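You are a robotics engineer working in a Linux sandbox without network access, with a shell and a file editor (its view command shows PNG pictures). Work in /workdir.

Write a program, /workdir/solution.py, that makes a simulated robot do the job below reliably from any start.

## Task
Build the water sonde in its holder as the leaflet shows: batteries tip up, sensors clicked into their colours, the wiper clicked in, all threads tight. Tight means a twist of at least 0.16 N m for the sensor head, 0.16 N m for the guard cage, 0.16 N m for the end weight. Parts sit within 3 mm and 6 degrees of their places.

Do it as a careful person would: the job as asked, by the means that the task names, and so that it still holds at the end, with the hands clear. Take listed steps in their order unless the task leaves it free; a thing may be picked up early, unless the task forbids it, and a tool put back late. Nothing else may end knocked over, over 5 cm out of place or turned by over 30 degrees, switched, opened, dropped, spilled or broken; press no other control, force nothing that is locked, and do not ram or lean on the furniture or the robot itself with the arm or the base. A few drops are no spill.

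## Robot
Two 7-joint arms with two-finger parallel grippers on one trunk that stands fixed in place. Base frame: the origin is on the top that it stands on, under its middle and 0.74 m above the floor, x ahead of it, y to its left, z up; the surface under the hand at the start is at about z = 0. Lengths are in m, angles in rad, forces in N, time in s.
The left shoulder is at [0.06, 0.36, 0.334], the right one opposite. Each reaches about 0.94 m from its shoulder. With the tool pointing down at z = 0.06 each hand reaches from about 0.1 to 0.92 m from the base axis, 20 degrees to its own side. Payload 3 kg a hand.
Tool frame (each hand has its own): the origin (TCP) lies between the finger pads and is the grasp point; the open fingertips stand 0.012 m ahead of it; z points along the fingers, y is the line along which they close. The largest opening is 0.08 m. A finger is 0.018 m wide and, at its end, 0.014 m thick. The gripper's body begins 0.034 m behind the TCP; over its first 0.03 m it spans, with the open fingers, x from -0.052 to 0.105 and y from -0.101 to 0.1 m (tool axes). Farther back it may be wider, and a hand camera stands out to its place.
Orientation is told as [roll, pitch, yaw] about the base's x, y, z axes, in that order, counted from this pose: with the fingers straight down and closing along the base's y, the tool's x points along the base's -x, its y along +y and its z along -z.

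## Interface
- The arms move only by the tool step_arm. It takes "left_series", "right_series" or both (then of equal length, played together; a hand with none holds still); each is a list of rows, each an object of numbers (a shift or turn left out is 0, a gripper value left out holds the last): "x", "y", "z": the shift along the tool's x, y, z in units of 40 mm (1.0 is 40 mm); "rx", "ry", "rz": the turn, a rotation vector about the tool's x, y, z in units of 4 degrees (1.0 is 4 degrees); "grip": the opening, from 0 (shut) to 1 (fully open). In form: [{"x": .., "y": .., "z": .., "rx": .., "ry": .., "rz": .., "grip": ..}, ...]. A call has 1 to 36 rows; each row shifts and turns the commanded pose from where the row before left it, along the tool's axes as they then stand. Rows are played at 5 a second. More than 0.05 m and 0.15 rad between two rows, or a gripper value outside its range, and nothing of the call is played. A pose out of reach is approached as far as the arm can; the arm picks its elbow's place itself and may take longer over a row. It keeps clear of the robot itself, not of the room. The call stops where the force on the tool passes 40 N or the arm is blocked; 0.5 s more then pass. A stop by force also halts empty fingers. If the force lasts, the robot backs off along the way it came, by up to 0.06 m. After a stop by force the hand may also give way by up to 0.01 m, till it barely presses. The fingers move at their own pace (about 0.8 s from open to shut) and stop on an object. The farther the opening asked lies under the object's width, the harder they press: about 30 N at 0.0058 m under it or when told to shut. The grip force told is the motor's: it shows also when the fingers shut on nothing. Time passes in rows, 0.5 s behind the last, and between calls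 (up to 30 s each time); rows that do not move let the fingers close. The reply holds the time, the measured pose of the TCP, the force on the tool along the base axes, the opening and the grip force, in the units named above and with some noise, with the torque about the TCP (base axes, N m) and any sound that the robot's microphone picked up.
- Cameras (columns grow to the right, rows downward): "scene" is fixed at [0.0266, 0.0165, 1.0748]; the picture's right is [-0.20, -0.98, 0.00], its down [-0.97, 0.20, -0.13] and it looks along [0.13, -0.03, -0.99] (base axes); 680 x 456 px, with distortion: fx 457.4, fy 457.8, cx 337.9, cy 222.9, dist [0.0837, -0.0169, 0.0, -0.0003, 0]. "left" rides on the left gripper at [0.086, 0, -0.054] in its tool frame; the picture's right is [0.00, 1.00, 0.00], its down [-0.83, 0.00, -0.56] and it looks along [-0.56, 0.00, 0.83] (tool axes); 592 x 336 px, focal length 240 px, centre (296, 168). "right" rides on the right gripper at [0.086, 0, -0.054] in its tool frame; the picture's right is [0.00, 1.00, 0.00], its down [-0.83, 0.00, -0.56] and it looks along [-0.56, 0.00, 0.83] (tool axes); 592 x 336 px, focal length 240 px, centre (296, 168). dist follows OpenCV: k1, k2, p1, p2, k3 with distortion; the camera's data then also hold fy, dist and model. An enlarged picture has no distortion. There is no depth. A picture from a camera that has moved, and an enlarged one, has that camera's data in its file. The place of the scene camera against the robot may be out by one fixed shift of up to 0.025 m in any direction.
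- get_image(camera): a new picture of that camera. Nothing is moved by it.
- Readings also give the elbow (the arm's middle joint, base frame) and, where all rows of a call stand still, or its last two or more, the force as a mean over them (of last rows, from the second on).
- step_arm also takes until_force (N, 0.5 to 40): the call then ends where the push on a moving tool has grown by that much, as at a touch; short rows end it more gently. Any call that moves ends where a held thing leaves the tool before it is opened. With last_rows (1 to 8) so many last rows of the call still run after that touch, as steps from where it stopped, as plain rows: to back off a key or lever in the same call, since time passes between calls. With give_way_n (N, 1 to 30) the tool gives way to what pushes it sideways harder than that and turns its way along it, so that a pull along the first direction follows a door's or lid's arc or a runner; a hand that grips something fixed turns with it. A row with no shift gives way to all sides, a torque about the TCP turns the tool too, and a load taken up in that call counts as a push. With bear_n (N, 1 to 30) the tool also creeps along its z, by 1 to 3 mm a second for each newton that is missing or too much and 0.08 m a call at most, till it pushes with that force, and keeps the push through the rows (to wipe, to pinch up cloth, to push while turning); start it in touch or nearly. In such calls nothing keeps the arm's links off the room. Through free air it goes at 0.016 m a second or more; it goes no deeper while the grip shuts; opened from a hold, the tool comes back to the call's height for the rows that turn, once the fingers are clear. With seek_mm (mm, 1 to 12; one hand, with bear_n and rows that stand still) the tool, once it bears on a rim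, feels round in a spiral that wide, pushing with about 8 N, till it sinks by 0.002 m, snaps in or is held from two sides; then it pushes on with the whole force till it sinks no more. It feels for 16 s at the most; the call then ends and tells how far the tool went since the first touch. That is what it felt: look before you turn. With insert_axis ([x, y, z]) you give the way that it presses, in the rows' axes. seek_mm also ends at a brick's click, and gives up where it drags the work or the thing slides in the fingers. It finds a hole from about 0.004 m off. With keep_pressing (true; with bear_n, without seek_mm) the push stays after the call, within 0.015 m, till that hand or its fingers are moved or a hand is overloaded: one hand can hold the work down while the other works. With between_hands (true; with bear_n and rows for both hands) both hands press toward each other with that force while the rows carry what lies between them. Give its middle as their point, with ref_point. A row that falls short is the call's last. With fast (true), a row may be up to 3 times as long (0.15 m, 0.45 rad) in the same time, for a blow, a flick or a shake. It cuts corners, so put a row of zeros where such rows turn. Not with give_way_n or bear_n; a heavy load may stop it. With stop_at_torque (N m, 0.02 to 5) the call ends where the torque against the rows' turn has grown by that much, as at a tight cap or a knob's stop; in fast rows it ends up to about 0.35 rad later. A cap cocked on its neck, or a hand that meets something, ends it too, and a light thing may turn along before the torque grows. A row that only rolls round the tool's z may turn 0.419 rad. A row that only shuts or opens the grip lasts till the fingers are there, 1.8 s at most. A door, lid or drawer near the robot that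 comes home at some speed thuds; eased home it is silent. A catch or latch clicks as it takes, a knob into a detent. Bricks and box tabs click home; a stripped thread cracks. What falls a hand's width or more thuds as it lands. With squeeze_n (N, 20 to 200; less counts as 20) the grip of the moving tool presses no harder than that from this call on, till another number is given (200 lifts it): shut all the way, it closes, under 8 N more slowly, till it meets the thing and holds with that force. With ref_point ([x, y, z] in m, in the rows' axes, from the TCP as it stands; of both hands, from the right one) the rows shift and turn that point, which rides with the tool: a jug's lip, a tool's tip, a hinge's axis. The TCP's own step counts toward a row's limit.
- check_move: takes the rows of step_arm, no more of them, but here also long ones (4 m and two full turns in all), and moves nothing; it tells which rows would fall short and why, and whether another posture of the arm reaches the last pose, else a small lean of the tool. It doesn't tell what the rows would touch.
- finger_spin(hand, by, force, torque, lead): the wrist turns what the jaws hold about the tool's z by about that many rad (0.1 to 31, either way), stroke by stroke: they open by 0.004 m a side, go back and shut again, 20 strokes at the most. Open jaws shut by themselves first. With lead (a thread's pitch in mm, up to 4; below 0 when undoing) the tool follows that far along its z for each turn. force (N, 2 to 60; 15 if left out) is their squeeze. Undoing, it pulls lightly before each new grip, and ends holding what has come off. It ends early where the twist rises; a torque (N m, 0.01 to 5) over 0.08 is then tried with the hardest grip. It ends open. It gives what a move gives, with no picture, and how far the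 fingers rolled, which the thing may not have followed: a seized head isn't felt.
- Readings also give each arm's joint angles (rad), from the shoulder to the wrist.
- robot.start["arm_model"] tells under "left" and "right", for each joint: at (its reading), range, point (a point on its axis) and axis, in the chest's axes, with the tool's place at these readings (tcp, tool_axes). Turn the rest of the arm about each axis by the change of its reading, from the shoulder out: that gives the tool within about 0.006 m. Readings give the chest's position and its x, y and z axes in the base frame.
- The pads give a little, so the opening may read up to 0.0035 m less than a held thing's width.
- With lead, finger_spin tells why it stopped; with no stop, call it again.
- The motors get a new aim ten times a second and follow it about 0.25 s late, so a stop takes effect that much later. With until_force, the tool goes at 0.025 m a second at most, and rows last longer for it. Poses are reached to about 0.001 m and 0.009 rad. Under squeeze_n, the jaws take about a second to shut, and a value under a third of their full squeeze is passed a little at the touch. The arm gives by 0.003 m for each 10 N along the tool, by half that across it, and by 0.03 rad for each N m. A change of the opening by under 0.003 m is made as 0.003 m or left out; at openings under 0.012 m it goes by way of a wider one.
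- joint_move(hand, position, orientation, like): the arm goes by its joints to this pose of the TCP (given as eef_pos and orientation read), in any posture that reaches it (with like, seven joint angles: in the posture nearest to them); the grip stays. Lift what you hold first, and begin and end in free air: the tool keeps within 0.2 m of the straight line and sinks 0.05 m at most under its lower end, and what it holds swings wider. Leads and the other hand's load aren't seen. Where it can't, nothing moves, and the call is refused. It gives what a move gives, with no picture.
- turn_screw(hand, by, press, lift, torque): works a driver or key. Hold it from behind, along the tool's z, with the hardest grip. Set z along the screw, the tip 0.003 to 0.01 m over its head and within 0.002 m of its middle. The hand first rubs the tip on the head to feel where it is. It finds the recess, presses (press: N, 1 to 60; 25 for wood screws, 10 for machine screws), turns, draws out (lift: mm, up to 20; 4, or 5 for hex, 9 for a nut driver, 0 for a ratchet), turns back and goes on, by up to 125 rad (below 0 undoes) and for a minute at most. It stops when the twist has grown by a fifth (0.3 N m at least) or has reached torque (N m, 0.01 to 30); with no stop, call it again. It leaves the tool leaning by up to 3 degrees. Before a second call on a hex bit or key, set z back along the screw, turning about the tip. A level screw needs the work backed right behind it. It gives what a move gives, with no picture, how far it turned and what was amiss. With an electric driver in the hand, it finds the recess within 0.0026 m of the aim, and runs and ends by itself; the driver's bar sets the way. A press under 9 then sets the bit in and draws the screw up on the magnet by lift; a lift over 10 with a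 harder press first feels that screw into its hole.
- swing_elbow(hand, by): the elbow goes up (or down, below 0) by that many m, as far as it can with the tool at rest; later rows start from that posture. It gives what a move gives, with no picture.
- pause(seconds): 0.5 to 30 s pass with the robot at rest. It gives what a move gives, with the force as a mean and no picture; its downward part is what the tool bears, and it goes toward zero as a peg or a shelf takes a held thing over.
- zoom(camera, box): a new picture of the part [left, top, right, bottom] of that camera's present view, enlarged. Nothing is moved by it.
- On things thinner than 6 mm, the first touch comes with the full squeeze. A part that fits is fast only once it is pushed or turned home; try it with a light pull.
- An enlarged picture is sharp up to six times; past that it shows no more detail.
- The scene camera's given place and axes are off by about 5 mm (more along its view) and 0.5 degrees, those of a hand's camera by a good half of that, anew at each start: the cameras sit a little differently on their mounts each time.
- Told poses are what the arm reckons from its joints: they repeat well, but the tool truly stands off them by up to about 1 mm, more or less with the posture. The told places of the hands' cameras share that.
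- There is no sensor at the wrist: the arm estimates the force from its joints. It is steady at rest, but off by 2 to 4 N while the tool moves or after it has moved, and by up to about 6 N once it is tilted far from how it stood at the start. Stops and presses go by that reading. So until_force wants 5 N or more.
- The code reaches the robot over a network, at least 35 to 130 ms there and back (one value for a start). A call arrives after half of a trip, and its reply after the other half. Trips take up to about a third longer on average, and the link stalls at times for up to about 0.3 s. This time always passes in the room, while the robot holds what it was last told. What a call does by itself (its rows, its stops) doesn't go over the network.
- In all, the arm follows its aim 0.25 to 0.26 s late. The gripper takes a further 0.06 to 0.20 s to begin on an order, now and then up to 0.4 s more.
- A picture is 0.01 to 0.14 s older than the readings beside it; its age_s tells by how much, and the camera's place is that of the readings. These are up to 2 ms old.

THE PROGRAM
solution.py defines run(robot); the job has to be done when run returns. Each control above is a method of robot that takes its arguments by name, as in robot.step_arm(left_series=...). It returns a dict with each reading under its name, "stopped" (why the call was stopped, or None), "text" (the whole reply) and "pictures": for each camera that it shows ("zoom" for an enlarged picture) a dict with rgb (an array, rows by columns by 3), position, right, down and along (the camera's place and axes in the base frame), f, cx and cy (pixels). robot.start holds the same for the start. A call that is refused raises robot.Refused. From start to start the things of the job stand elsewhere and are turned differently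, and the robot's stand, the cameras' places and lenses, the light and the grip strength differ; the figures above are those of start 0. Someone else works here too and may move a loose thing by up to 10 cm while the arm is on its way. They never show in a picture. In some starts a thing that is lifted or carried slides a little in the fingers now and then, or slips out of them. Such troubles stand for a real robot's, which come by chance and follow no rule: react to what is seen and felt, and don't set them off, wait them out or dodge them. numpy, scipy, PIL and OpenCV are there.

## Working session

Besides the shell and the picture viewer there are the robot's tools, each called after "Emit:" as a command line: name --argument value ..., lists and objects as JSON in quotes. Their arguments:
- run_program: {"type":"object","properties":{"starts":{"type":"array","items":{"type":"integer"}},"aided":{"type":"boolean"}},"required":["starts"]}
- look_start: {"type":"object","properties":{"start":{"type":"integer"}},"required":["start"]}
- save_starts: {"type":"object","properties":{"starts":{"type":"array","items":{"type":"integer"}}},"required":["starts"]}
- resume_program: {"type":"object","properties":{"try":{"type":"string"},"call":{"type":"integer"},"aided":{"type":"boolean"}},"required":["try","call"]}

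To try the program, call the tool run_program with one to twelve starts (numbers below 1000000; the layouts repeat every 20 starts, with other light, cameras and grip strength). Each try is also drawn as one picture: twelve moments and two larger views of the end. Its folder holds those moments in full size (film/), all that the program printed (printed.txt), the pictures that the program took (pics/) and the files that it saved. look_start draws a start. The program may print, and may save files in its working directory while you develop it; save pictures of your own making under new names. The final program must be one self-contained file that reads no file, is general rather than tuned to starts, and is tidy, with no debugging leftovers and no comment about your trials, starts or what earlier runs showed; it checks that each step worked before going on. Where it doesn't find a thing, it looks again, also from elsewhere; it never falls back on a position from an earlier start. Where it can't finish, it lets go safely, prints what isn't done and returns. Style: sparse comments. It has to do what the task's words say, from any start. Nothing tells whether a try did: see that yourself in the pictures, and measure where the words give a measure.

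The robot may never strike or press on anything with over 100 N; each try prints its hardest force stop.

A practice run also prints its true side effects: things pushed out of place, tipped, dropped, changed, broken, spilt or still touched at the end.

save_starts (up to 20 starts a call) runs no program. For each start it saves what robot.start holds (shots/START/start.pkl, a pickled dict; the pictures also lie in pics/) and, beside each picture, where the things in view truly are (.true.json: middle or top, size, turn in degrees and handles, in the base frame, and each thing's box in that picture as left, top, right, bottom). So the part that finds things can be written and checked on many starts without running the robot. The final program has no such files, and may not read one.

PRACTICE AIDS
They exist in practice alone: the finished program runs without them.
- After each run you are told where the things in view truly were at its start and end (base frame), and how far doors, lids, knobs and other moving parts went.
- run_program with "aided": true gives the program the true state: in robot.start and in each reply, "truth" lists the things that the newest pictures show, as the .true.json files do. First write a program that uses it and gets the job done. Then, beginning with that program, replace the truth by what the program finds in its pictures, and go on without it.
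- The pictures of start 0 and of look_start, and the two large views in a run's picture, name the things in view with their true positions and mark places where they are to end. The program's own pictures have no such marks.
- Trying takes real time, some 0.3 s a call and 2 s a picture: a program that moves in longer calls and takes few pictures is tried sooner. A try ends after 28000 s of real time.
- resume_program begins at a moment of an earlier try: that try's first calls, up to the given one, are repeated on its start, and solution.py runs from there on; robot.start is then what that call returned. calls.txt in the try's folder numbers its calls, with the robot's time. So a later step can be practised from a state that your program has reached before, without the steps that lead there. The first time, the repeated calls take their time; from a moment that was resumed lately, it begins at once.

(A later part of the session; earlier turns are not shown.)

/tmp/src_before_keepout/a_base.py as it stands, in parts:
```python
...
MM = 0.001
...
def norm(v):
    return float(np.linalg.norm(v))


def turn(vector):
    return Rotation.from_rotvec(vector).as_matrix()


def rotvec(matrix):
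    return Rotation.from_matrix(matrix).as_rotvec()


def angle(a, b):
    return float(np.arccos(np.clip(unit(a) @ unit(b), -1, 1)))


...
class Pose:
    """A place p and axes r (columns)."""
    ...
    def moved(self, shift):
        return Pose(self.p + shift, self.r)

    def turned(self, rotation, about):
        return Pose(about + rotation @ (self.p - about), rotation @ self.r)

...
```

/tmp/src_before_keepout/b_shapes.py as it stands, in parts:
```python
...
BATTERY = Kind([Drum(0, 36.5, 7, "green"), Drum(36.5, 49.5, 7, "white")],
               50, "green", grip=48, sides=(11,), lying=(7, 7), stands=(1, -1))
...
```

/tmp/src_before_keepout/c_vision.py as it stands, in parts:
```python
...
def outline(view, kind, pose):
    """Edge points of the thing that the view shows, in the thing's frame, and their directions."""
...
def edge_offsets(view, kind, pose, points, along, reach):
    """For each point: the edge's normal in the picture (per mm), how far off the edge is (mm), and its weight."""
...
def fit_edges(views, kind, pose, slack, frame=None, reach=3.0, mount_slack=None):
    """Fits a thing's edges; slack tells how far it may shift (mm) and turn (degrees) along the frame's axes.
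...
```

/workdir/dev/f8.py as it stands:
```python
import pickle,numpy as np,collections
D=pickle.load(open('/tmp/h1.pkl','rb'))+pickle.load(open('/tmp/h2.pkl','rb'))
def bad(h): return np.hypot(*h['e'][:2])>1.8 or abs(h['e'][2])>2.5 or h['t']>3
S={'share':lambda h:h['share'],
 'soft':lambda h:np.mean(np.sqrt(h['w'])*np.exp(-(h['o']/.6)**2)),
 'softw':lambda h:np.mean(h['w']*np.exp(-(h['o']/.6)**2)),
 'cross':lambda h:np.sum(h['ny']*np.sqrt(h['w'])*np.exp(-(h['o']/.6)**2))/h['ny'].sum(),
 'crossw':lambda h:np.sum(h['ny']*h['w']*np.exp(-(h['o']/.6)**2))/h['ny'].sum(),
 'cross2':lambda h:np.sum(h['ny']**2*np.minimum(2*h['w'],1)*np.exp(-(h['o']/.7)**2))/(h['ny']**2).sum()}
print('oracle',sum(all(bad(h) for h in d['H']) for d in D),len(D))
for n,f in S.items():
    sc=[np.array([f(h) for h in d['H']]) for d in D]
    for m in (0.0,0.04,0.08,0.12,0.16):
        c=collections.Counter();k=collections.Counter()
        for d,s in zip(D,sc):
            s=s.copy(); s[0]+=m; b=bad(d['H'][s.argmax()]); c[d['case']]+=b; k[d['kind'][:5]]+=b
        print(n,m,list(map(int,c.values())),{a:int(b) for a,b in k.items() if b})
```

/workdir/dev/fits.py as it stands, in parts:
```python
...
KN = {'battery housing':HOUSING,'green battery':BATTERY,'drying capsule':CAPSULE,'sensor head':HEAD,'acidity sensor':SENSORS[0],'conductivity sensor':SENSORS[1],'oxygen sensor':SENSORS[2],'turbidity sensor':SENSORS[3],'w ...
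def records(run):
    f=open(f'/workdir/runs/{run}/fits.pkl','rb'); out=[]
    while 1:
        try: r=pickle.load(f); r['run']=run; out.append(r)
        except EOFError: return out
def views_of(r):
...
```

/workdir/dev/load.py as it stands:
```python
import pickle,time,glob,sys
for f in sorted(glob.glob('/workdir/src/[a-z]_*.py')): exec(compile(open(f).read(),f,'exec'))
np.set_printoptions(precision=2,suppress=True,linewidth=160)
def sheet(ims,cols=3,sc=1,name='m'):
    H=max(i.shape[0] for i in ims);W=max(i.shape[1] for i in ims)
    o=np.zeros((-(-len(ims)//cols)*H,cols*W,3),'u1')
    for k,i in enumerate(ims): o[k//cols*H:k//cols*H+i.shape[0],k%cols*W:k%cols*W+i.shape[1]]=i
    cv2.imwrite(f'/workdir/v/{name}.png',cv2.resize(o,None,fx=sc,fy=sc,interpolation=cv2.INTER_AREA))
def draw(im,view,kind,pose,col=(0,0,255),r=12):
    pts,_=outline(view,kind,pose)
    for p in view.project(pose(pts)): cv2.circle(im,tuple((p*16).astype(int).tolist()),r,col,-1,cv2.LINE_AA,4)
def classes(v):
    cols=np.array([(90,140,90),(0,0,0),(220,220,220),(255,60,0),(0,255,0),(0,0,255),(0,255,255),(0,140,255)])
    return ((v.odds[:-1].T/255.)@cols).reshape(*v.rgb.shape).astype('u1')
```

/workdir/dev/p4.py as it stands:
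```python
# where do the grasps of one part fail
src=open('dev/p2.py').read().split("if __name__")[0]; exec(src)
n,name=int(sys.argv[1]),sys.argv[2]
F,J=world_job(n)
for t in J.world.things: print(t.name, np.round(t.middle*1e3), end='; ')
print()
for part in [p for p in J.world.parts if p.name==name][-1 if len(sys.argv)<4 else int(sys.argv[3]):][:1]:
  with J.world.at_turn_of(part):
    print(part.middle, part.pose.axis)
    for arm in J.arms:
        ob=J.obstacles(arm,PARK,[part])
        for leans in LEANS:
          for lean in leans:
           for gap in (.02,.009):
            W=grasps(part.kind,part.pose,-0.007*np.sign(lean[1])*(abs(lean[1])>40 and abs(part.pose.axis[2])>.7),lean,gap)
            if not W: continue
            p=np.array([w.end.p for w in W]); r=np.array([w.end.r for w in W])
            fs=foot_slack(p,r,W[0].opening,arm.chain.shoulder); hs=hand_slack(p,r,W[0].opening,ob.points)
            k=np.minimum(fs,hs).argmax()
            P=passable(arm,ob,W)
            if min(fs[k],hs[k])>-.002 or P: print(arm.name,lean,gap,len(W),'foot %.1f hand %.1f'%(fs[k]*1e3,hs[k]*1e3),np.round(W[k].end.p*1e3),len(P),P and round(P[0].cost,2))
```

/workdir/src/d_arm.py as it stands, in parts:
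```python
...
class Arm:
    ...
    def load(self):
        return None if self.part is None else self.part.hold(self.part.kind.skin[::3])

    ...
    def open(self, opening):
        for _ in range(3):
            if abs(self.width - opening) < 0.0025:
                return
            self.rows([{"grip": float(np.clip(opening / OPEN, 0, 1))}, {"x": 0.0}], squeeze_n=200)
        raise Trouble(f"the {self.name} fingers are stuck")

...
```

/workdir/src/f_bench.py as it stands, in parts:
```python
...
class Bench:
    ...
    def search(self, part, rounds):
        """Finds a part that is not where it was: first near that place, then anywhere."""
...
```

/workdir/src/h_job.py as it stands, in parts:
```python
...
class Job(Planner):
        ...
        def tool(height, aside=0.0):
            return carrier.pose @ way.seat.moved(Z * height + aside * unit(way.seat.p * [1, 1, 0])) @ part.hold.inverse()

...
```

View /workdir/runs/033_start106/film.png

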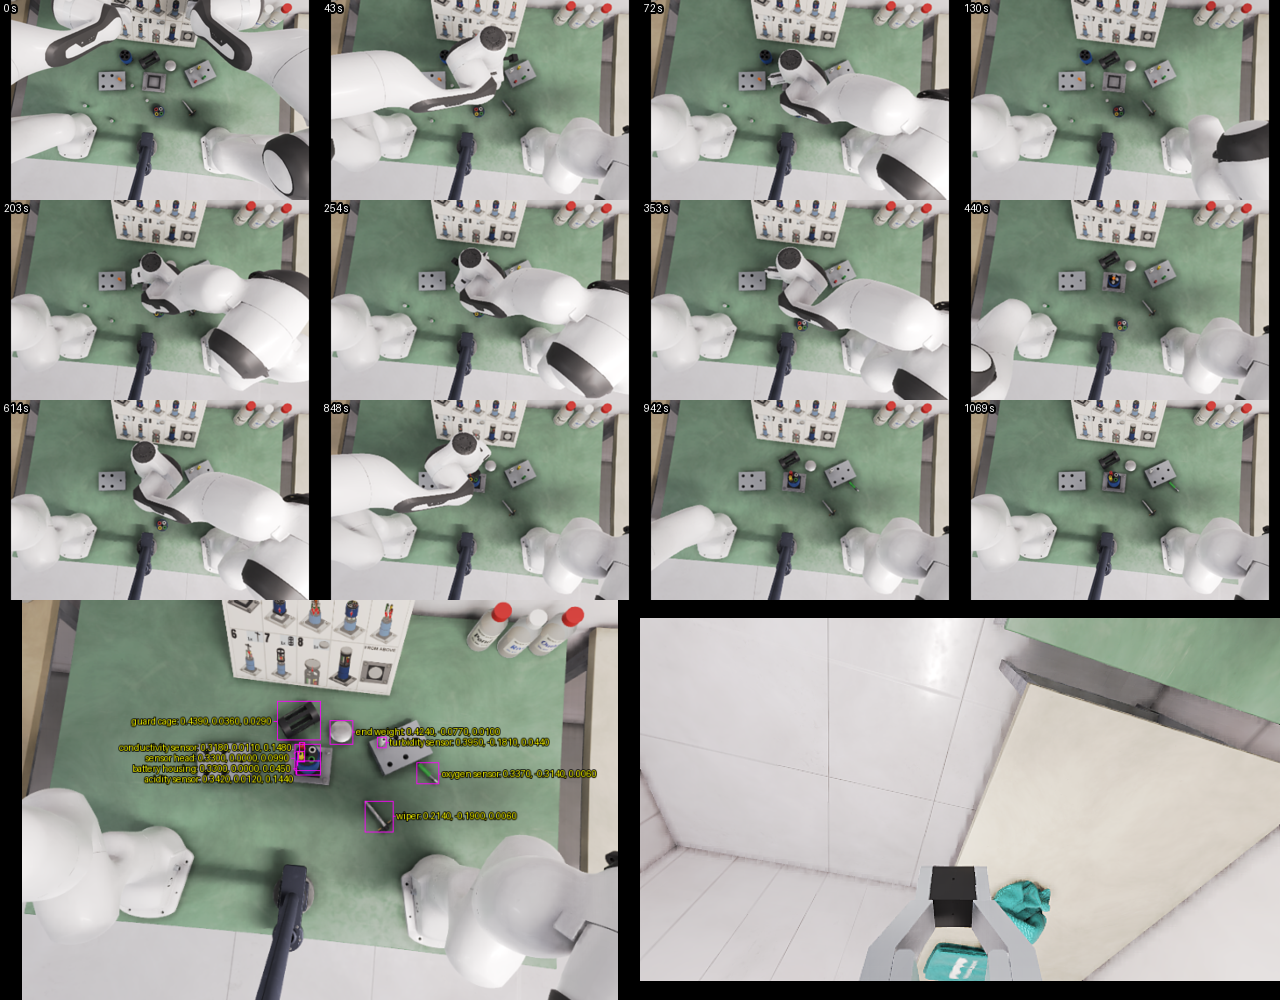

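```bash
cd /workdir && cat dev/f4.py dev/fits.py | head -70; grep -h "held " runs/033_*/log.txt | python3 -c "
import sys,re,numpy as np
for l in sys.stdin:
    g=lambda k:np.array(re.search(k+r' \[(.*?)\]',l)[1].split(),float)
    try: d,deg,e=g(' d'),g('deg'),g('err')
    except Exception: continue
    if abs(d).max()>2.5 or abs(deg).max()>3 or abs(e).max()>2: print(re.sub(r'\s+',' ',l)[:175])
"; grep -h "held " runs/033_*/log.txt | wc -l
```

```text
exec(open('/workdir/dev/fits.py').read())
run=sys.argv[1]; want=[int(a) for a in sys.argv[2:]]; ims=[]
for r in records(run):
    if r['pic'] in want and 'tool' in r:
        for v in views_of(r):
            k=KN[r['kind']]; px=v.project(Pose(*r['before'])(k.skin)); lo=np.maximum(px.min(0)-25,0).astype(int); hi=np.minimum(px.max(0)+25,v.size).astype(int)
            s=int(max(1,min(600//(hi[1]-lo[1]),400//(hi[0]-lo[0]))))
            im=cv2.resize(v.rgb[lo[1]:hi[1],lo[0]:hi[0],::-1].copy(),None,fx=s,fy=s,interpolation=cv2.INTER_CUBIC)
            for key,col in (('before',(0,255,255)),('after',(0,0,255))):
                pose=Pose(*r[key]); pts,_=outline(v,k,pose)
                for p in (v.project(pose(pts))-lo+.5)*s-.5: cv2.circle(im,tuple((p*16).astype(int).tolist()),20,col,-1,cv2.LINE_AA,4)
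            cv2.putText(im,str(r['pic']),(5,20),0,.7,(255,0,255),2); ims.append(im)
sheet(ims,4,1.0)
exec(open('/workdir/dev/load.py').read())
KN = {'battery housing':HOUSING,'green battery':BATTERY,'drying capsule':CAPSULE,'sensor head':HEAD,'acidity sensor':SENSORS[0],'conductivity sensor':SENSORS[1],'oxygen sensor':SENSORS[2],'turbidity sensor':SENSORS[3],'wiper':WIPER,'guard cage':CAGE,'end weight':WEIGHT,'holder':HOLDER}
def records(run):
    f=open(f'/workdir/runs/{run}/fits.pkl','rb'); out=[]
    while 1:
        try: r=pickle.load(f); r['run']=run; out.append(r)
        except EOFError: return out
def views_of(r):
    pics=sorted(glob.glob(f"/workdir/runs/{r['run']}/pics/*_zoom.png"),key=lambda s:int(s.split('/')[-1].split('_')[0]))
    n=len(r['views']); out=[]
    for k,(p,R,f,c,scr) in enumerate(r['views']):
        rgb=cv2.imread(pics[r['pic']-n+k])[...,::-1].copy()
        v=View(rgb,Pose(p,R),f,c)
        for so,pp,rr in scr:
            sol=[]
            for t,ce,ha in so:
                s=object.__new__(Drum if t=='Drum' else Box); s.centre,s.half=ce,ha; sol.append(s)
            v.screens.append((sol,Pose(pp,rr)))
        out.append(v)
    return out
[528 924s] held 79 wiper 0.35 0.52 21 hold [42.4 1. 8. ] d [ 2.4 1. -0.4] deg [11.6 2.5 0.9] err [-0.8 -0.7 -0.8] tilt 31.0/32 yaw -45/-44 
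[543 948s] held 81 wiper 0.42 0.54 1 hold [ 1.1 0.1 93.2] d [ 0.5 -0.1 -0.5] deg [ 0. 0.3 -0.9] err [-0.3 -1.4 2.4] tilt 0.5/1 yaw 17/16 
[617 1079s] held 88 guard cage 0.54 0.55 1 hold [ 0.4 0.4 -10.3] d [ 0.4 0.4 -0.3] deg [0. 0. 0.] err [-1.4 2.1 0.2] tilt 74.4/75 yaw 90/1 
[698 1247s] held 92 end weight 0.51 0.52 4 hold [-0.4 0. 22.3] d [-0.4 0. 0.8] deg [-0. -2. -0.] err [ 2.6 -0.4 -0.9] tilt 2.1/0 yaw -15/-122 
[701 1250s] held 93 end weight 0.5 0.6 3 hold [ 3. 0.1 25.1] d [3.4 0. 2.8] deg [0. 7.7 0. ] err [ 0.4 -0. -4.3] tilt 7.4/2 yaw -15/-122 
[534 1025s] held 82 wiper 0.49 0.55 1 hold [-1. -0.5 94. ] d [ 0. -0.3 -1.6] deg [0.1 0.1 0.3] err [1.1 0.4 3.4] tilt 0.3/1 yaw -165/-165 
[401 678s] held 60 green sensor 0.2 0.48 5 hold [-5.9 -0.9 69. ] d [-2.9 -0.9 4. ] deg [ 0.5 -2.1 -0. ] err [ 2.5 0.2 -3.6] tilt 2.3/0 yaw 1/34 
[404 683s] held 61 green sensor 0.58 0.58 0 hold [-5.4 -0.8 68.3] d [ 0.5 0. -0.8] deg [-0. 0.4 -0. ] err [ 2.7 -0.9 -3.4] tilt 0.2/2 yaw 1/34 
[458 775s] held 67 wiper 0.41 0.52 20 hold [41.2 -0.6 7.2] d [ 1.3 -0.6 -1.2] deg [10.7 0.8 -0.6] err [-0. -0.6 1.2] tilt 29.7/28 yaw -43/-43 
[472 798s] held 69 wiper 0.41 0.46 1 hold [ 0.4 0.1 93. ] d [ 0.1 0.1 -0.7] deg [-0. 0.1 -0.2] err [-0.3 0.3 2.4] tilt 0.2/1 yaw -30/-28 
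[134 236s] held 41 battery housing 0.81 0.81 0 hold [27.8 0.8 6.8] d [-0.2 0.8 -1.2] deg [-9.8 0.5 0.9] err [ 0.7 -0.4 0.4] tilt 29.6/29 yaw -129/148 
[366 707s] held 68 sensor head 0.58 0.68 1 hold [17.2 -0.6 42.7] d [2.7 0. 1.1] deg [-0. 4.3 0.5] err [-0. 0.4 -1.4] tilt 4.2/0 yaw 45/44 
[479 921s] held 78 green sensor 0.5 0.6 7 hold [-1.8 -0.7 70. ] d [-4.8 -0.4 5.1] deg [ 0.2 -4. -0. ] err [ 0.1 -2.2 -4.4] tilt 4.1/0 yaw -89/-178 
[492 889s] held 68 wiper 0.4 0.51 11 hold [40.2 -0.2 6.5] d [ 0.3 -0.2 -1.9] deg [-9.9 2. -0.1] err [0.3 0.6 0.3] tilt 30.6/28 yaw -26/155 
[673 1244s] held 81 end weight 0.74 0.74 0 hold [ 7.2 0.1 19.2] d [-0.9 0.1 -0.7] deg [ 0. -2. 0.] err [ 0.6 -0.4 2.1] tilt 2.0/0 yaw 135/10 
[676 1247s] held 82 end weight 0.53 0.71 1 hold [ 8.6 -0. 22.2] d [ 1.4 -0.1 2.9] deg [0.1 2.8 0. ] err [ 0. -0.2 1.6] tilt 2.9/5 yaw 135/10 
[462 838s] held 74 wiper 0.47 0.59 10 hold [38.9 0.4 6.8] d [-1.1 0.4 -1.6] deg [-11.2 0.5 0.4] err [ 1.1 -0.4 1.5] tilt 29.2/28 yaw -136/-137 
[474 860s] held 75 wiper 0.41 0.42 1 hold [ 0.2 0.1 93.4] d [ 0.2 0.1 -1.6] deg [0. 0.2 1.6] err [1. 0.8 2.9] tilt 0.2/1 yaw -121/-120 
[477 865s] held 76 wiper 0.45 0.52 1 hold [ 0.5 -0. 93.4] d [ 0.3 -0.2 0. ] deg [0.1 0.2 0.1] err [1.2 0.7 2.4] tilt 0.3/1 yaw -119/-118 
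[563 1019s] held 84 guard cage 0.76 0.76 0 hold [-0.1 0.3 91.2] d [-0.1 0.3 -2.8] deg [-0.1 -0.2 0. ] err [0.6 0.2 0.7] tilt 0.2/0 yaw -89/151 
[186 338s] held 42 battery 0.46 0.57 2 hold [11.9 0.3 45. ] d [-3.3 0.3 -0.6] deg [-0.2 -4. 0. ] err [-0.4 0.1 1.8] tilt 4.0/1 yaw -75/-95 
273
```

```bash
cd /workdir && cat > dev/f11.py <<'E'
exec(open('/workdir/dev/fits.py').read())
import os
for run in sorted(os.path.basename(d) for pat in sys.argv[1:] for d in glob.glob(f'runs/{pat}')):
    out=[]
    for r in records(run):
        if 'tool' not in r: continue
        k=KN[r['kind']]; T=[x for x in r['truth'] or [] if x['name']==r['kind']]
        if not T: continue
        b=Pose(*r['before']); x=min(T,key=lambda x:norm(b(k.middle)-x['centre'])); e=(np.array(x['centre'])-b(k.middle))*1e3
        dt=x['tilt']-np.degrees(angle(b.axis,Z))
        if abs(e).max()>2.2 or abs(dt)>3: out.append(f"{r['pic']}:{r['kind'][:9]} {np.round(e,1)} t{dt:.0f}")
    print(run,*out,sep=' | ')
E
python3 dev/f11.py '033_*' '029_*' '02[2-5]_*'; python3 dev/f4.py 033_start106 77 78; cp v/m.png v/m1.png; python3 dev/f4.py 033_start103 60 61; python3 -c "
import cv2,numpy as np
a,b=cv2.imread('/workdir/v/m1.png'),cv2.imread('/workdir/v/m.png'); h=max(a.shape[0],b.shape[0])
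f=lambda i:cv2.copyMakeBorder(i[:,:i.shape[1]//2],0,h-i.shape[0],0,0,0)
cv2.imwrite('/workdir/v/m.png',np.hstack([f(a),f(b)]))"
```

```text
022_start1
022_start6 | 36:battery h [-1.   1.2 -0. ] t3 | 38:battery h [-0.1  1.9  1.1] t4
022_start9 | 41:battery h [-1.6 -1.6  1.3] t4 | 73:battery h [-1.3 -0.2 -0.2] t4 | 77:battery h [-1.2 -0.1 -0.5] t3
023_start1 | 34:drying ca [-0.1  4.3 -1.9] t6 | 54:sensor he [-0.  -0.3 -2.4] t-0
023_start6
023_start9
024_start1 | 38:green bat [0.2 2.3 0.3] t4 | 51:sensor he [-0.  -0.2 -8.1] t-0
024_start6 | 44:drying ca [-2.6  2.8 -1. ] t5 | 53:green bat [ 2.   0.6 -0.5] t4 | 57:green bat [-0.7  1.5 -0.1] t4
024_start9 | 43:drying ca [-2.3 -0.1 -0.2] t5 | 59:sensor he [-0.6 -0.9 -7.8] t-0 | 65:sensor he [-0.2 -1.2 -0.6] t3
025_start1 | 38:green bat [ 0.1  2.1 -0.3] t5 | 73:wiper [-3.2 -1.3 -0.4] t5 | 74:wiper [-2.8 -1.8  1.4] t3 | 75:wiper [-4.4 -2.9  1.7] t7 | 76:wiper [-5.7 -2.4 -0.1] t8 | 77:wiper [-19.2  -3.1   5.9] t28 | 78:wiper [-15.   -4.9   7.5] t23
025_start9 | 77:wiper [ 2.3  2.  -1.5] t1 | 78:wiper [2.  2.8 1.7] t3 | 81:wiper [ 0.9 -2.1 -2.6] t3 | 89:wiper [-4.3 -2.3 -0.6] t6 | 90:wiper [-3.4 -1.8 -1.3] t4 | 91:wiper [-2.7 -2.   1.2] t4 | 92:wiper [-2.8 -4.1  1.7] t6 | 93:wiper [-2.2 -3.  -1. ] t5 | 94:wiper [-2.2 -3.  -1.1] t4 | 95:wiper [-2.  -3.4  0.8] t5 | 103:wiper [ 2.2  1.9 -2.2] t3 | 107:guard cag [-1.   0.  -1.1] t78 | 108:guard cag [-0.3 -0.2 -1.7] t180 | 109:guard cag [ 0.5 -0.1 -0.9] t180 | 110:guard cag [-0.4  0.5 -1.1] t180 | 111:guard cag [ 0.3 -0.1 -0.8] t180
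029_start0 | 48:green bat [-0.  -0.6 -2.4] t2
029_start1 | 42:green bat [ 0.7 -0.1  2.3] t1 | 47:green bat [0.9 1.1 0.2] t4
029_start6
029_start9 | 63:acidity s [-0.5 -0.4 -2.3] t-0 | 70:oxygen se [-1.3 -1.   3.4] t3 | 82:guard cag [-0.6  0.6 -0.9] t76 | 83:guard cag [-0.2  0.1 -1.4] t179 | 84:guard cag [ 0.3 -0.2 -1. ] t180
033_start100 | 79:wiper [ 1.   0.4 -2. ] t3 | 84:guard cag [-0.5 -0.1 -0.9] t122 | 85:guard cag [-0.3 -0.5 -2.3] t179 | 86:guard cag [ 1.3 -0.6 -1.5] t180 | 92:end weigh [-2.6  0.4  0.1] t-0 | 93:end weigh [-2.4  0.6  1.5] t2
033_start102 | 81:wiper [-1.4 -0.8 -2.2] t-0
033_start103 | 61:oxygen se [-2.9  0.9  4.2] t2
033_start104 | 78:guard cag [-0.2 -0.2 -0.4] t122 | 79:guard cag [-1.2  1.2 -0.3] t180 | 80:guard cag [ 0.2  0.4 -0.9] t180
033_start105
033_start106
033_start107 | 73:guard cag [-0.8  0.7 -0.3] t77 | 74:guard cag [-0.5 -0.4 -0.9] t179 | 75:guard cag [ 0.4  0.6 -2.8] t180 | 82:end weigh [-0.1  0.4 -4.9] t5
033_start108 | 76:wiper [-1.3 -0.6 -2.4] t1 | 79:guard cag [-0.3  0.3 -0.3] t122 | 80:guard cag [ 0.1 -0.1 -1.5] t179 | 81:guard cag [-0.8 -0.2 -1.1] t180
033_start110 | 58:oxygen se [-0.3 -2.3 -0.6] t-0 | 71:guard cag [ 0.1 -1.2 -2.4] t1
033_start111 | 43:green bat [-0.1  0.2 -1.2] t4
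```

View /workdir/v/m.png

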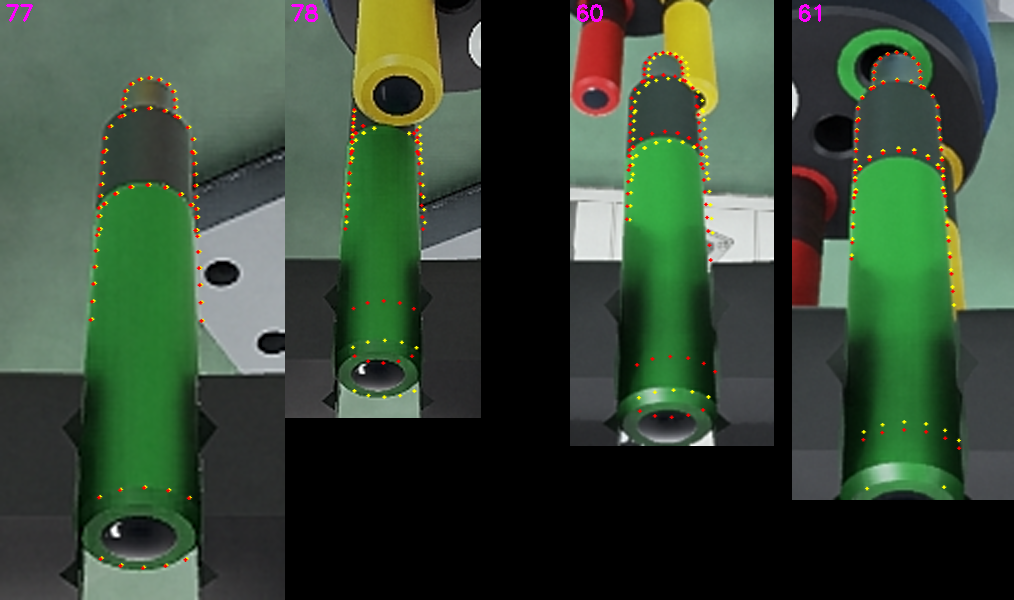

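```bash
cd /workdir && cat dev/f9.py; python3 - <<'E'
import re,glob,collections,numpy as np
D=collections.defaultdict(list)
for f in glob.glob('/workdir/runs/033_*/log.txt')+glob.glob('/workdir/runs/029_*/log.txt'):
    L=open(f).read().split('\n'); hold=None
    for l in L:
        m=re.search(r'held \d+ (.*?) [\d.]+ [\d.]+ \d+ hold \[(.*?)\].*err \[(.*?)\]',l)
        if m: name=m[1]; hold=np.array(m[2].split(),float); err=np.array(m[3].split(),float); continue
        m=re.search(r"until_force': 8\} p \[(.*?)\].* w ([\d.]+)",l)
        if m and hold is not None and float(m[2])>.004 and abs(hold[0])<8:
            D[name].append(float(m[1].split()[2])-hold[2]-err[2]); hold=None
        if 'touch_top' in l or 'build' in l: hold=None
for k,v in D.items(): print(k,np.round(sorted(v),1))
E
grep -h "until_force': 28" runs/033_*/log.txt | sed 's/  */ /g' | cut -c1-200 | head -5;  grep -h "touch_top .*\(sensor\|wiper\) " runs/033_*/log.txt | awk '{printf "%s ",$(NF-2)}'
```

```text
exec(open('dev/f8.py').read().split("print('oracle'")[0])
np.set_printoptions(precision=1,suppress=True)
f=S['soft']
for d in D:
    s=np.array([f(h) for h in d['H']]); s[0]+=.04; h=d['H'][s.argmax()]
    if bad(h):
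        g=[(x,k) for k,(x,hh) in enumerate(zip(s,d['H'])) if not bad(hh)]
        print(d['run'][2:],d['pic'],d['kind'][:7],d['case'],s.argmax(),f"{s.max():.2f}",h['e'],f"t{h['t']:.0f}",'good',np.round(max(g)[0],2) if g else '')
battery housing [ 7.9  8.1  8.1  8.2  8.4  8.6  8.6  8.6 17.6 17.7 17.8 18.  40.4 41.2]
drying capsule [47.6 47.8 48.1 48.3 48.6 79.5]
battery [47.7 47.8 47.9 47.9 47.9 48.1 48.1 48.1 48.2 48.3 48.3 48.3 48.3 48.4
 48.5 48.5 48.5 48.5 48.5 48.6 48.6 48.6 48.6 48.7 48.7 48.7 48.8 48.8
 48.8 48.9 50.3 82.3 82.5]
sensor head [75.6 75.6 75.8 75.9 75.9 76.  76.2 76.3 76.4 76.7 76.8]
red sensor [118.1 118.4 118.5 118.5 119.  119.  119.1 119.2 120.1]
yellow sensor [117.9 118.2 118.4 118.7 118.8 118.8 118.9 118.9]
green sensor [118.3 118.3 118.5 118.6 118.9 119.  127.8 128.  128.4]
white sensor [117.8 118.2 118.4 118.4 118.5 118.6 118.7 119.2 127. ]
wiper [118.  118.2 118.5 118.5 118.6 118.7 118.8 118.8 119.1]
guard cage [116.  121.7 121.9 122.1 122.4 122.4 122.5 122.5 122.5 122.6 129.7 131.
 131.6 132.2]
end weight [213.  213.4 213.7 213.9 213.9 214.  214.5 214.9]
[413 726s] l step_arm 11 {'until_force': 28} p [260.5 -6.1 182.3] F [ 0.2 -1. 2.1] Mz -0.15 q7 1.075 w 0.0 g 22.6 row 11 (left hand): TOUCH was asked; the commanded pose now snap 
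[440 772s] l step_arm 11 {'until_force': 28} p [285.5 -22. 190.2] F [-3.9 0.6 25.4] Mz -0.19 q7 -2.613 w 0.0 g 22.6 snap 
[468 815s] l step_arm 11 {'until_force': 28} p [299.6 5.5 198.4] F [1.2 0.9 2.1] Mz -0.14 q7 -1.388 w 0.0 g 23.1 row 11 (left hand): TOUCH was asked; the commanded pose now snap 
[494 857s] l step_arm 11 {'until_force': 28} p [274.5 19.7 206.1] F [-0.1 -0.3 4.2] Mz -0.16 q7 0.218 w 0.0 g 21.5 row 11 (left hand): TOUCH was asked; the commanded pose now snap 
[555 968s] r step_arm 12 {'until_force': 28} p [279.9 0.5 224. ] F [0.5 1. 2.9] Mz -0.08 q7 0.745 w 0.0 g 22.6 row 12 (right hand): TOUCH was asked; the commanded pose now snap 
0.5 0.0 -0.1 0.1 -0.2 0.7 -0.0 0.1 0.1 0.0 -0.1 0.1 -0.1 0.9 0.7 0.7 0.5 0.2 0.1 0.3 0.5 0.4 0.4 0.4 -0.1 0.1 0.2 in -0.4 0.5 0.6 0.4 0.2 -0.2 0.3 0.4 0.5 0.5 0.5 0.6 0.1 0.4 0.4 0.6 0.4 0.9 0.4 
```

```bash
cd /workdir && cat > dev/f12.py <<'E'
# benchmark of in-hand hypotheses: cache
exec(open('/workdir/dev/fits.py').read())
import os
half=int(sys.argv[1]); out=[]; rng=np.random.default_rng(half)
def marks(v,k,pose):
    pts,al=outline(v,k,pose)
    if len(pts)<4: return None
    _,off,w=edge_offsets(v,k,pose,pts,al,0.6)
    return np.column_stack([pts[:,2]*1e3,abs(al[:,2]),off,w]).astype('f4')
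runs=sorted(os.path.basename(d) for pat in ('033_*','029_*') for d in glob.glob(f'runs/{pat}'))[half::2]
for run in runs:
    prev=None
    for r in records(run):
        if 'tool' not in r or len(r['views'])>1: continue
        k=KN[r['kind']]; tool=Pose(*r['tool']); b=Pose(*r['before'])
        if k is BATTERY and rng.random()<.6: continue
        T=[x for x in r['truth'] or [] if x['name']==r['kind']]
        if not T: continue
        x=min(T,key=lambda x:norm(b(k.middle)-x['centre']))
        if abs(np.array(x['centre'])-b(k.middle)).max()>.0026: continue
        V=views_of(r); slack=[0.8,0.3,2.5,0.4,2,3*(k.period>0)]
        ref=fit_edges(V,k,b,slack,frame=tool)[0]
        if abs(np.array(x['centre'])-ref(k.middle)).max()>.0028: ref=b
        for case,(s,t) in enumerate([(0,0),(rng.uniform(2,8)*MM,rng.uniform(-.1,.1))]):
            st=b.turned(turn(tool.r[:,1]*-t),tool.p).moved(s*Z); H=[]
            for slide,tilt in itertools.product((0,.004,.008),(0,.08,-.08,.16,-.16)):
                g=st.moved(-slide*Z).turned(turn(tool.r[:,1]*tilt),tool.p)
                p,sh,_=fit_edges(V,k,g,slack,frame=tool)
                H.append(dict(slide=slide,tilt=tilt,share=sh,e=(p.p-ref.p)@tool.r*1e3,d=(p.p-st.p)@tool.r*1e3,dt=np.degrees(rotvec(p.r@st.r.T)@tool.r[:,1]),m=marks(V[0],k,p)))
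            out.append(dict(run=run,pic=r['pic'],kind=r['kind'],case=case,s=s*1e3,t=np.degrees(t),H=H))
pickle.dump(out,open(f'/tmp/bench{half}.pkl','wb')); print(len(out))
E
time (python3 dev/f12.py 0 & python3 dev/f12.py 1; wait)
```

```text
256
282
real	1m21.974s
user	2m36.183s
sys	0m0.496s
```

```bash
cd /workdir && cat > dev/f13.py <<'E'
import pickle,numpy as np,collections
D=pickle.load(open('/tmp/bench0.pkl','rb'))+pickle.load(open('/tmp/bench1.pkl','rb'))
def match(m): return np.sqrt(m[:,3])*np.exp(-(m[:,2]/.6)**2)
def rims(h,cap=6,fl=1.,prior=0.):
    m=h['m']
    if m is None: return 0
    g=np.where(m[:,1]>.5,-99,np.round(m[:,0])); v=match(m); S=prior*.3;W=prior
    for u in np.unique(g):
        w=min((g==u).sum(),cap)/cap*(fl if u==-99 else 1); S+=w*v[g==u].mean(); W+=w
    return S/W
def bad(h): return np.hypot(*h['e'][:2])>1.8 or abs(h['e'][2])>3
def ev(name,f,margin,pen=0.,show=False):
    c=collections.Counter()
    for d in D:
        s=np.array([f(h)-pen*(abs(h['d'][2])/5+abs(h['dt'])/5) for h in d['H']]); s[0]+=margin; h=d['H'][s.argmax()]
        if bad(h):
            c[d['case']]+=1
            if show and (d['case']==0 or show>1): print(d['run'],d['pic'],d['kind'],d['case'],round(d['s'],1),round(d['t'],1),s.argmax(),h['e'].round(1),s.max().round(2),s[0].round(2))
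    print(name,margin,pen,'still',c[0],'slid',c[1],end=' | ')
if __name__=='__main__':
  print(len(D)//2,'oracle',collections.Counter(d['case'] for d in D if all(bad(h) for h in d['H'])))
  for name,f in dict(share=lambda h:h['share'],rims6=rims,rims12=lambda h:rims(h,12),rims6fl2=lambda h:rims(h,6,2),rimsP=lambda h:rims(h,6,1,1.),mix=lambda h:(rims(h)+h['share'])/2).items():
    for m,p in ((.04,0),(.1,0),(0,.03),(.03,.03),(0,.06)): ev(name,f,m,p)
    print()
E
python3 dev/f13.py
```

```text
269 oracle Counter({1: 7})
share 0.04 0 still 13 slid 40 | share 0.1 0 still 3 slid 42 | share 0 0.03 still 14 slid 34 | share 0.03 0.03 still 9 slid 35 | share 0 0.06 still 9 slid 34 | 
rims6 0.04 0 still 14 slid 34 | rims6 0.1 0 still 3 slid 36 | rims6 0 0.03 still 13 slid 30 | rims6 0.03 0.03 still 8 slid 31 | rims6 0 0.06 still 10 slid 29 | 
rims12 0.04 0 still 13 slid 35 | rims12 0.1 0 still 5 slid 36 | rims12 0 0.03 still 19 slid 31 | rims12 0.03 0.03 still 10 slid 32 | rims12 0 0.06 still 10 slid 30 | 
rims6fl2 0.04 0 still 14 slid 35 | rims6fl2 0.1 0 still 4 slid 39 | rims6fl2 0 0.03 still 16 slid 31 | rims6fl2 0.03 0.03 still 9 slid 33 | rims6fl2 0 0.06 still 9 slid 31 | 
rimsP 0.04 0 still 13 slid 33 | rimsP 0.1 0 still 3 slid 38 | rimsP 0 0.03 still 13 slid 30 | rimsP 0.03 0.03 still 7 slid 30 | rimsP 0 0.06 still 8 slid 28 | 
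mix 0.04 0 still 13 slid 35 | mix 0.1 0 still 4 slid 35 | mix 0 0.03 still 15 slid 32 | mix 0.03 0.03 still 9 slid 31 | mix 0 0.06 still 9 slid 28 | 
```

```bash
cd /workdir && cat > /tmp/e.py <<'E'
exec(open('/workdir/dev/f13.py').read().split("if __name__")[0])
for name,f in dict(share=lambda h:h['share'],rims6=rims,rimsP=lambda h:rims(h,6,1,1.)).items():
    for m,p in ((.06,.02),(.08,.02),(.08,.03),(.06,.04),(.13,0)): ev(name,f,m,p)
    print()
ev('rims',rims,.07,.03,2)
E
python3 /tmp/e.py
```

```text
share 0.06 0.02 still 4 slid 38 | share 0.08 0.02 still 3 slid 40 | share 0.08 0.03 still 2 slid 39 | share 0.06 0.04 still 2 slid 41 | share 0.13 0 still 2 slid 45 | 
rims6 0.06 0.02 still 5 slid 32 | rims6 0.08 0.02 still 3 slid 35 | rims6 0.08 0.03 still 2 slid 34 | rims6 0.06 0.04 still 3 slid 34 | rims6 0.13 0 still 2 slid 38 | 
rimsP 0.06 0.02 still 3 slid 34 | rimsP 0.08 0.02 still 2 slid 37 | rimsP 0.08 0.03 still 0 slid 42 | rimsP 0.06 0.04 still 1 slid 38 | rimsP 0.13 0 still 0 slid 45 | 
029_start0 42 drying capsule 1 5.6 2.6 11 [ 1.8  0.1 -0.1] 0.49 0.45
033_start100 74 turbidity sensor 1 2.2 2.7 0 [-3.5 -0.  -2.8] 0.54 0.54
033_start100 75 turbidity sensor 1 5.7 -5.4 2 [ 2.4 -0.2 -2. ] 0.75 0.75
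033_start100 80 wiper 1 6.3 -5.5 10 [ 7.4 -0.2 -0.1] 0.44 0.29
033_start100 81 wiper 0 0.0 0.0 1 [ 6.9 -0.2  0.1] 0.57 0.55
033_start100 81 wiper 1 6.5 0.1 6 [ 6.7 -0.1  0.1] 0.55 0.32
033_start100 93 end weight 1 3.6 -3.0 13 [5.3 0.  4.2] 0.54 0.53
033_start103 34 drying capsule 1 5.5 0.6 3 [ 6.7 -0.1 -8.5] 0.81 0.64
033_start103 35 drying capsule 1 6.9 0.7 3 [ 6.7 -0.1 -8.6] 0.82 0.63
033_start103 47 green battery 1 2.3 3.7 0 [-1.8 -0.  -0.4] 0.8 0.8
033_start103 60 oxygen sensor 0 0.0 0.0 7 [-3.5 -0.5  4.4] 0.39 0.38
033_start103 60 oxygen sensor 1 4.3 -0.8 12 [-3.  -0.5  3.8] 0.34 0.27
033_start103 68 wiper 1 3.6 4.2 0 [-7.1 -0.1 -1. ] 0.34 0.34
033_start103 69 wiper 1 7.3 0.1 11 [7.2 0.  0.1] 0.45 0.22
033_start105 46 drying capsule 1 6.3 -3.8 1 [ 6.8 -0.1 -8.9] 0.8 0.64
033_start107 36 drying capsule 1 6.0 -3.5 1 [ 6.8 -0.  -8.9] 0.88 0.72
033_start107 49 green battery 1 7.5 -4.3 4 [ 2.9  0.2 -3.2] 0.8 0.65
033_start107 70 wiper 1 6.9 1.2 11 [5.4 0.1 0.2] 0.52 0.27
033_start110 59 oxygen sensor 1 4.3 -4.9 0 [ 3.5  0.  -6.7] 0.55 0.55
033_start110 67 wiper 1 6.1 3.7 13 [ 8.7  0.4 -1.1] 0.53 0.5
029_start1 67 wiper 1 3.6 3.9 0 [-8.1 -0.1 -1.5] 0.25 0.25
029_start1 68 wiper 1 5.1 0.1 11 [ 5.4  0.  -0.1] 0.47 0.22
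029_start9 73 turbidity sensor 1 4.5 -4.5 2 [ 2.  -0.  -1.8] 0.69 0.51
029_start9 78 wiper 1 5.8 -1.4 5 [ 3.6 -0.1 -0.4] 0.36 0.23
029_start9 79 wiper 1 6.4 1.8 6 [ 4.1 -0.1 -0.4] 0.51 0.28
033_start102 42 drying capsule 1 7.0 2.6 3 [ 6.3  0.1 -8.2] 0.73 0.58
033_start102 81 wiper 1 4.4 -2.3 0 [ 4.9  0.1 -1.6] 0.45 0.45
033_start102 82 wiper 1 7.1 -4.3 5 [ 7.8 -0.  -1.7] 0.55 0.37
033_start104 74 wiper 1 4.3 3.3 1 [ 2.6 -0.1 -0.9] 0.29 0.29
033_start104 75 wiper 1 5.6 4.1 13 [ 8.1  0.3 -0.9] 0.46 0.38
033_start106 63 green battery 1 7.1 5.0 5 [-3.3 -0.1 -0.2] 0.73 0.47
033_start106 72 acidity sensor 1 3.6 -2.4 0 [ 2.4  0.1 -1.1] 0.69 0.69
033_start108 43 drying capsule 1 7.3 -2.1 3 [  7.9  -0.  -10.3] 0.81 0.65
033_start108 48 green battery 1 6.5 -1.9 0 [ 3.7 -0.  -4.2] 0.69 0.69
033_start108 75 wiper 1 3.0 -2.6 0 [ 3.9  0.2 -2. ] 0.43 0.43
033_start108 76 wiper 1 5.3 0.7 11 [6.3 0.2 0.3] 0.46 0.38
rims 0.07 0.03 still 2 slid 34 | 
```

```bash
cd /workdir && for r in 100 102 103 104 105 106 107 108 110 111; do cp runs/033_start$r/world.pkl worlds/$((r-100)).pkl; done; grep "plan_pick\|TROUBLE\|best end" runs/033_start102/log.txt | grep -i "weight" | sed 's/  */ /g' | cut -c1-170 | head -24; python3 dev/p4.py 2 "end weight";  python3 dev/p4.py 11 "red sensor"
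```

```text
[77 113s] best end weight 0.61 [112.7 46.9 0. ] up 1 cpu 0.1
[77 113s] best end weight 0.61 [112.7 46.9 0. ] up 1 cpu 0.3
[98 156s] best end weight 0.82 [107.9 45.2 0. ] up 1 cpu 0.2
[98 156s] !! TROUBLE in plan_pick : no hand can get at the end weight
[98 156s] !! TROUBLE in plan_pick : no hand can get at the end weight
[123 223s] !! TROUBLE in plan_pick : no hand can get at the end weight
[149 265s] !! TROUBLE in plan_pick : no hand can get at the end weight
[175 307s] !! TROUBLE in plan_pick : no hand can get at the end weight
[200 350s] !! TROUBLE in plan_pick : no hand can get at the end weight
[227 394s] !! TROUBLE in plan_pick : no hand can get at the end weight
[327 614s] !! TROUBLE in plan_pick : no hand can get at the end weight
[397 761s] !! TROUBLE in plan_pick : no hand can get at the end weight
[426 824s] !! TROUBLE in plan_pick : no hand can get at the end weight
[454 870s] !! TROUBLE in plan_pick : no hand can get at the end weight
[478 914s] !! TROUBLE in plan_pick : no hand can get at the end weight
[503 963s] !! TROUBLE in plan_pick : no hand can get at the end weight
[546 1046s] !! TROUBLE in plan_pick : no hand can get at the end weight
[629 1224s] !! TROUBLE in plan_pick : no hand can get at the end weight
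[629 1224s] !! TROUBLE in plan_pick : no hand can get at the end weight
[629 1224s] !! TROUBLE in plan_pick : no hand can get at the end weight
[629 1224s] !! TROUBLE in plan_pick : no hand can get at the end weight
[629 1224s] !! TROUBLE in plan_pick : no hand can get at the end weight
[629 1224s] !! TROUBLE in plan_pick : no hand can get at the end weight
[629 1224s] !! TROUBLE in plan_pick : no hand can get at the end weight
leaflet [538.  82. 132.]; holder [280.  50.  10.]; block [303. 362.  12.]; block [ 267. -231.   14.]; sensor head [106. 188.  29.]; battery housing [407.  60.  37.]; guard cage [ 406. -124.   29.]; end weight [108.  45.  10.]; drying capsule [297. 320.  36.]; red sensor [ 250. -183.   32.]; yellow sensor [ 296. -238.   36.]; green sensor [ 240. -227.   40.]; white sensor [ 303. -192.   44.]; battery [304. 177.  25.]; battery [338. 135.  25.]; battery [400. 161.  25.]; battery [131. 113.  25.]; wiper [ 276. -349.    6.]; 
[0.11 0.05 0.01] [0. 0. 1.]
left (0, -22) 0.02 24 foot 106.1 hand -1.8 [108.  45.  22.] 0 []
left (0, -22) 0.009 24 foot 106.1 hand -1.8 [108.  45.  22.] 0 []
left (0, -32) 0.02 48 foot 102.9 hand 2.4 [108.  45.  22.] 0 []
left (0, -32) 0.009 48 foot 102.9 hand 2.4 [108.  45.  22.] 0 []
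left (0, -42) 0.02 48 foot 108.5 hand 12.1 [111.  52.  22.] 0 []
left (0, -42) 0.009 48 foot 108.5 hand 12.1 [111.  52.  22.] 0 []
left (0, 42) 0.02 48 foot 103.8 hand -0.1 [108.  52.  22.] 0 []
left (0, 42) 0.009 48 foot 103.8 hand -0.1 [108.  52.  22.] 0 []
left (0, -58) 0.02 48 foot 91.8 hand 14.7 [108.  52.  22.] 0 []
left (0, -58) 0.009 48 foot 91.8 hand 15.0 [108.  52.  22.] 0 []
left (0, 58) 0.02 48 foot 97.6 hand 5.1 [110.  52.  22.] 0 []
left (0, 58) 0.009 48 foot 97.6 hand 5.1 [110.  52.  22.] 0 []
right (0, -22) 0.02 24 foot 105.7 hand -1.8 [108.  45.  22.] 0 []
right (0, -22) 0.009 24 foot 105.7 hand -1.8 [108.  45.  22.] 0 []
right (0, -32) 0.02 48 foot 102.5 hand 2.4 [108.  45.  22.] 0 []
right (0, -32) 0.009 48 foot 102.5 hand 2.4 [108.  45.  22.] 0 []
right (0, -42) 0.02 48 foot 108.1 hand 12.1 [111.  52.  22.] 0 []
right (0, -42) 0.009 48 foot 108.1 hand 12.1 [111.  52.  22.] 0 []
right (0, 42) 0.02 48 foot 103.4 hand -0.1 [108.  52.  22.] 0 []
right (0, 42) 0.009 48 foot 103.4 hand -0.1 [108.  52.  22.] 0 []
right (0, -58) 0.02 48 foot 91.4 hand 14.7 [108.  52.  22.] 0 []
right (0, -58) 0.009 48 foot 91.4 hand 15.0 [108.  52.  22.] 0 []
right (0, 58) 0.02 48 foot 97.2 hand 5.1 [110.  52.  22.] 0 []
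right (0, 58) 0.009 48 foot 97.2 hand 5.1 [110.  52.  22.] 0 []
leaflet [ 636. -101.  132.]; holder [ 380. -101.   10.]; block [370. 175.  11.]; block [ 269. -383.   14.]; sensor head [ 261. -122.   29.]; battery housing [196.  54.  37.]; guard cage [ 509. -101.   29.]; end weight [ 337. -251.   10.]; drying capsule [371. 134.  36.]; red sensor [ 224. -356.   32.]; yellow sensor [ 295. -370.   36.]; green sensor [ 245. -395.   40.]; white sensor [ 274. -330.   44.]; battery [184. 174.  25.]; battery [246. 191.  25.]; battery [584. 141.  25.]; battery [464. 149.  25.]; wiper [ 470. -359.    6.]; 
[ 0.22 -0.36  0.03] [0. 0. 1.]
left (0, 0) 0.02 24 foot 1.1 hand 0.9 [ 224. -356.   54.] 0 []
left (0, 0) 0.009 24 foot 1.1 hand 0.9 [ 224. -356.   54.] 0 []
right (0, 0) 0.02 24 foot 1.1 hand 0.9 [ 224. -356.   54.] 0 []
right (0, 0) 0.009 24 foot 1.1 hand 0.9 [ 224. -356.   54.] 0 []
```

```bash
cd /workdir && cat > dev/f14.py <<'E'
exec(open('/workdir/dev/fits.py').read())
run=sys.argv[1]; want=[int(a) for a in sys.argv[2:]]; ims=[]
for r in records(run):
    if r['pic'] in want and 'tool' not in r:
        want.remove(r['pic'])
        v=views_of(r)[0]; im=v.rgb[...,::-1].copy(); draw(im,v,KN[r['kind']],Pose(*r['after'])); ims+=[im,classes(v)]
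sheet(ims,2,1.0)
E
python3 dev/f14.py 033_start106 97; grep -h "left the .* hand" runs/03[3]_*/log.txt runs/02*/log.txt | cut -c1-100
```

```text
[120 213s] !! TROUBLE in fetch : the battery housing left the right hand
[218 372s] !! TROUBLE in fetch : the battery left the right hand
[235 423s] !! TROUBLE in fetch : the battery left the right hand
[257 471s] !! TROUBLE in fetch : the battery left the right hand
[105 174s] !! TROUBLE in insert : the battery housing left the right hand
[284 615s] !! TROUBLE in put_down : the battery housing left the left hand
[159 265s] !! TROUBLE in fetch : the battery left the right hand
[917 1651s] !! TROUBLE in fetch : the guard cage left the right hand
```

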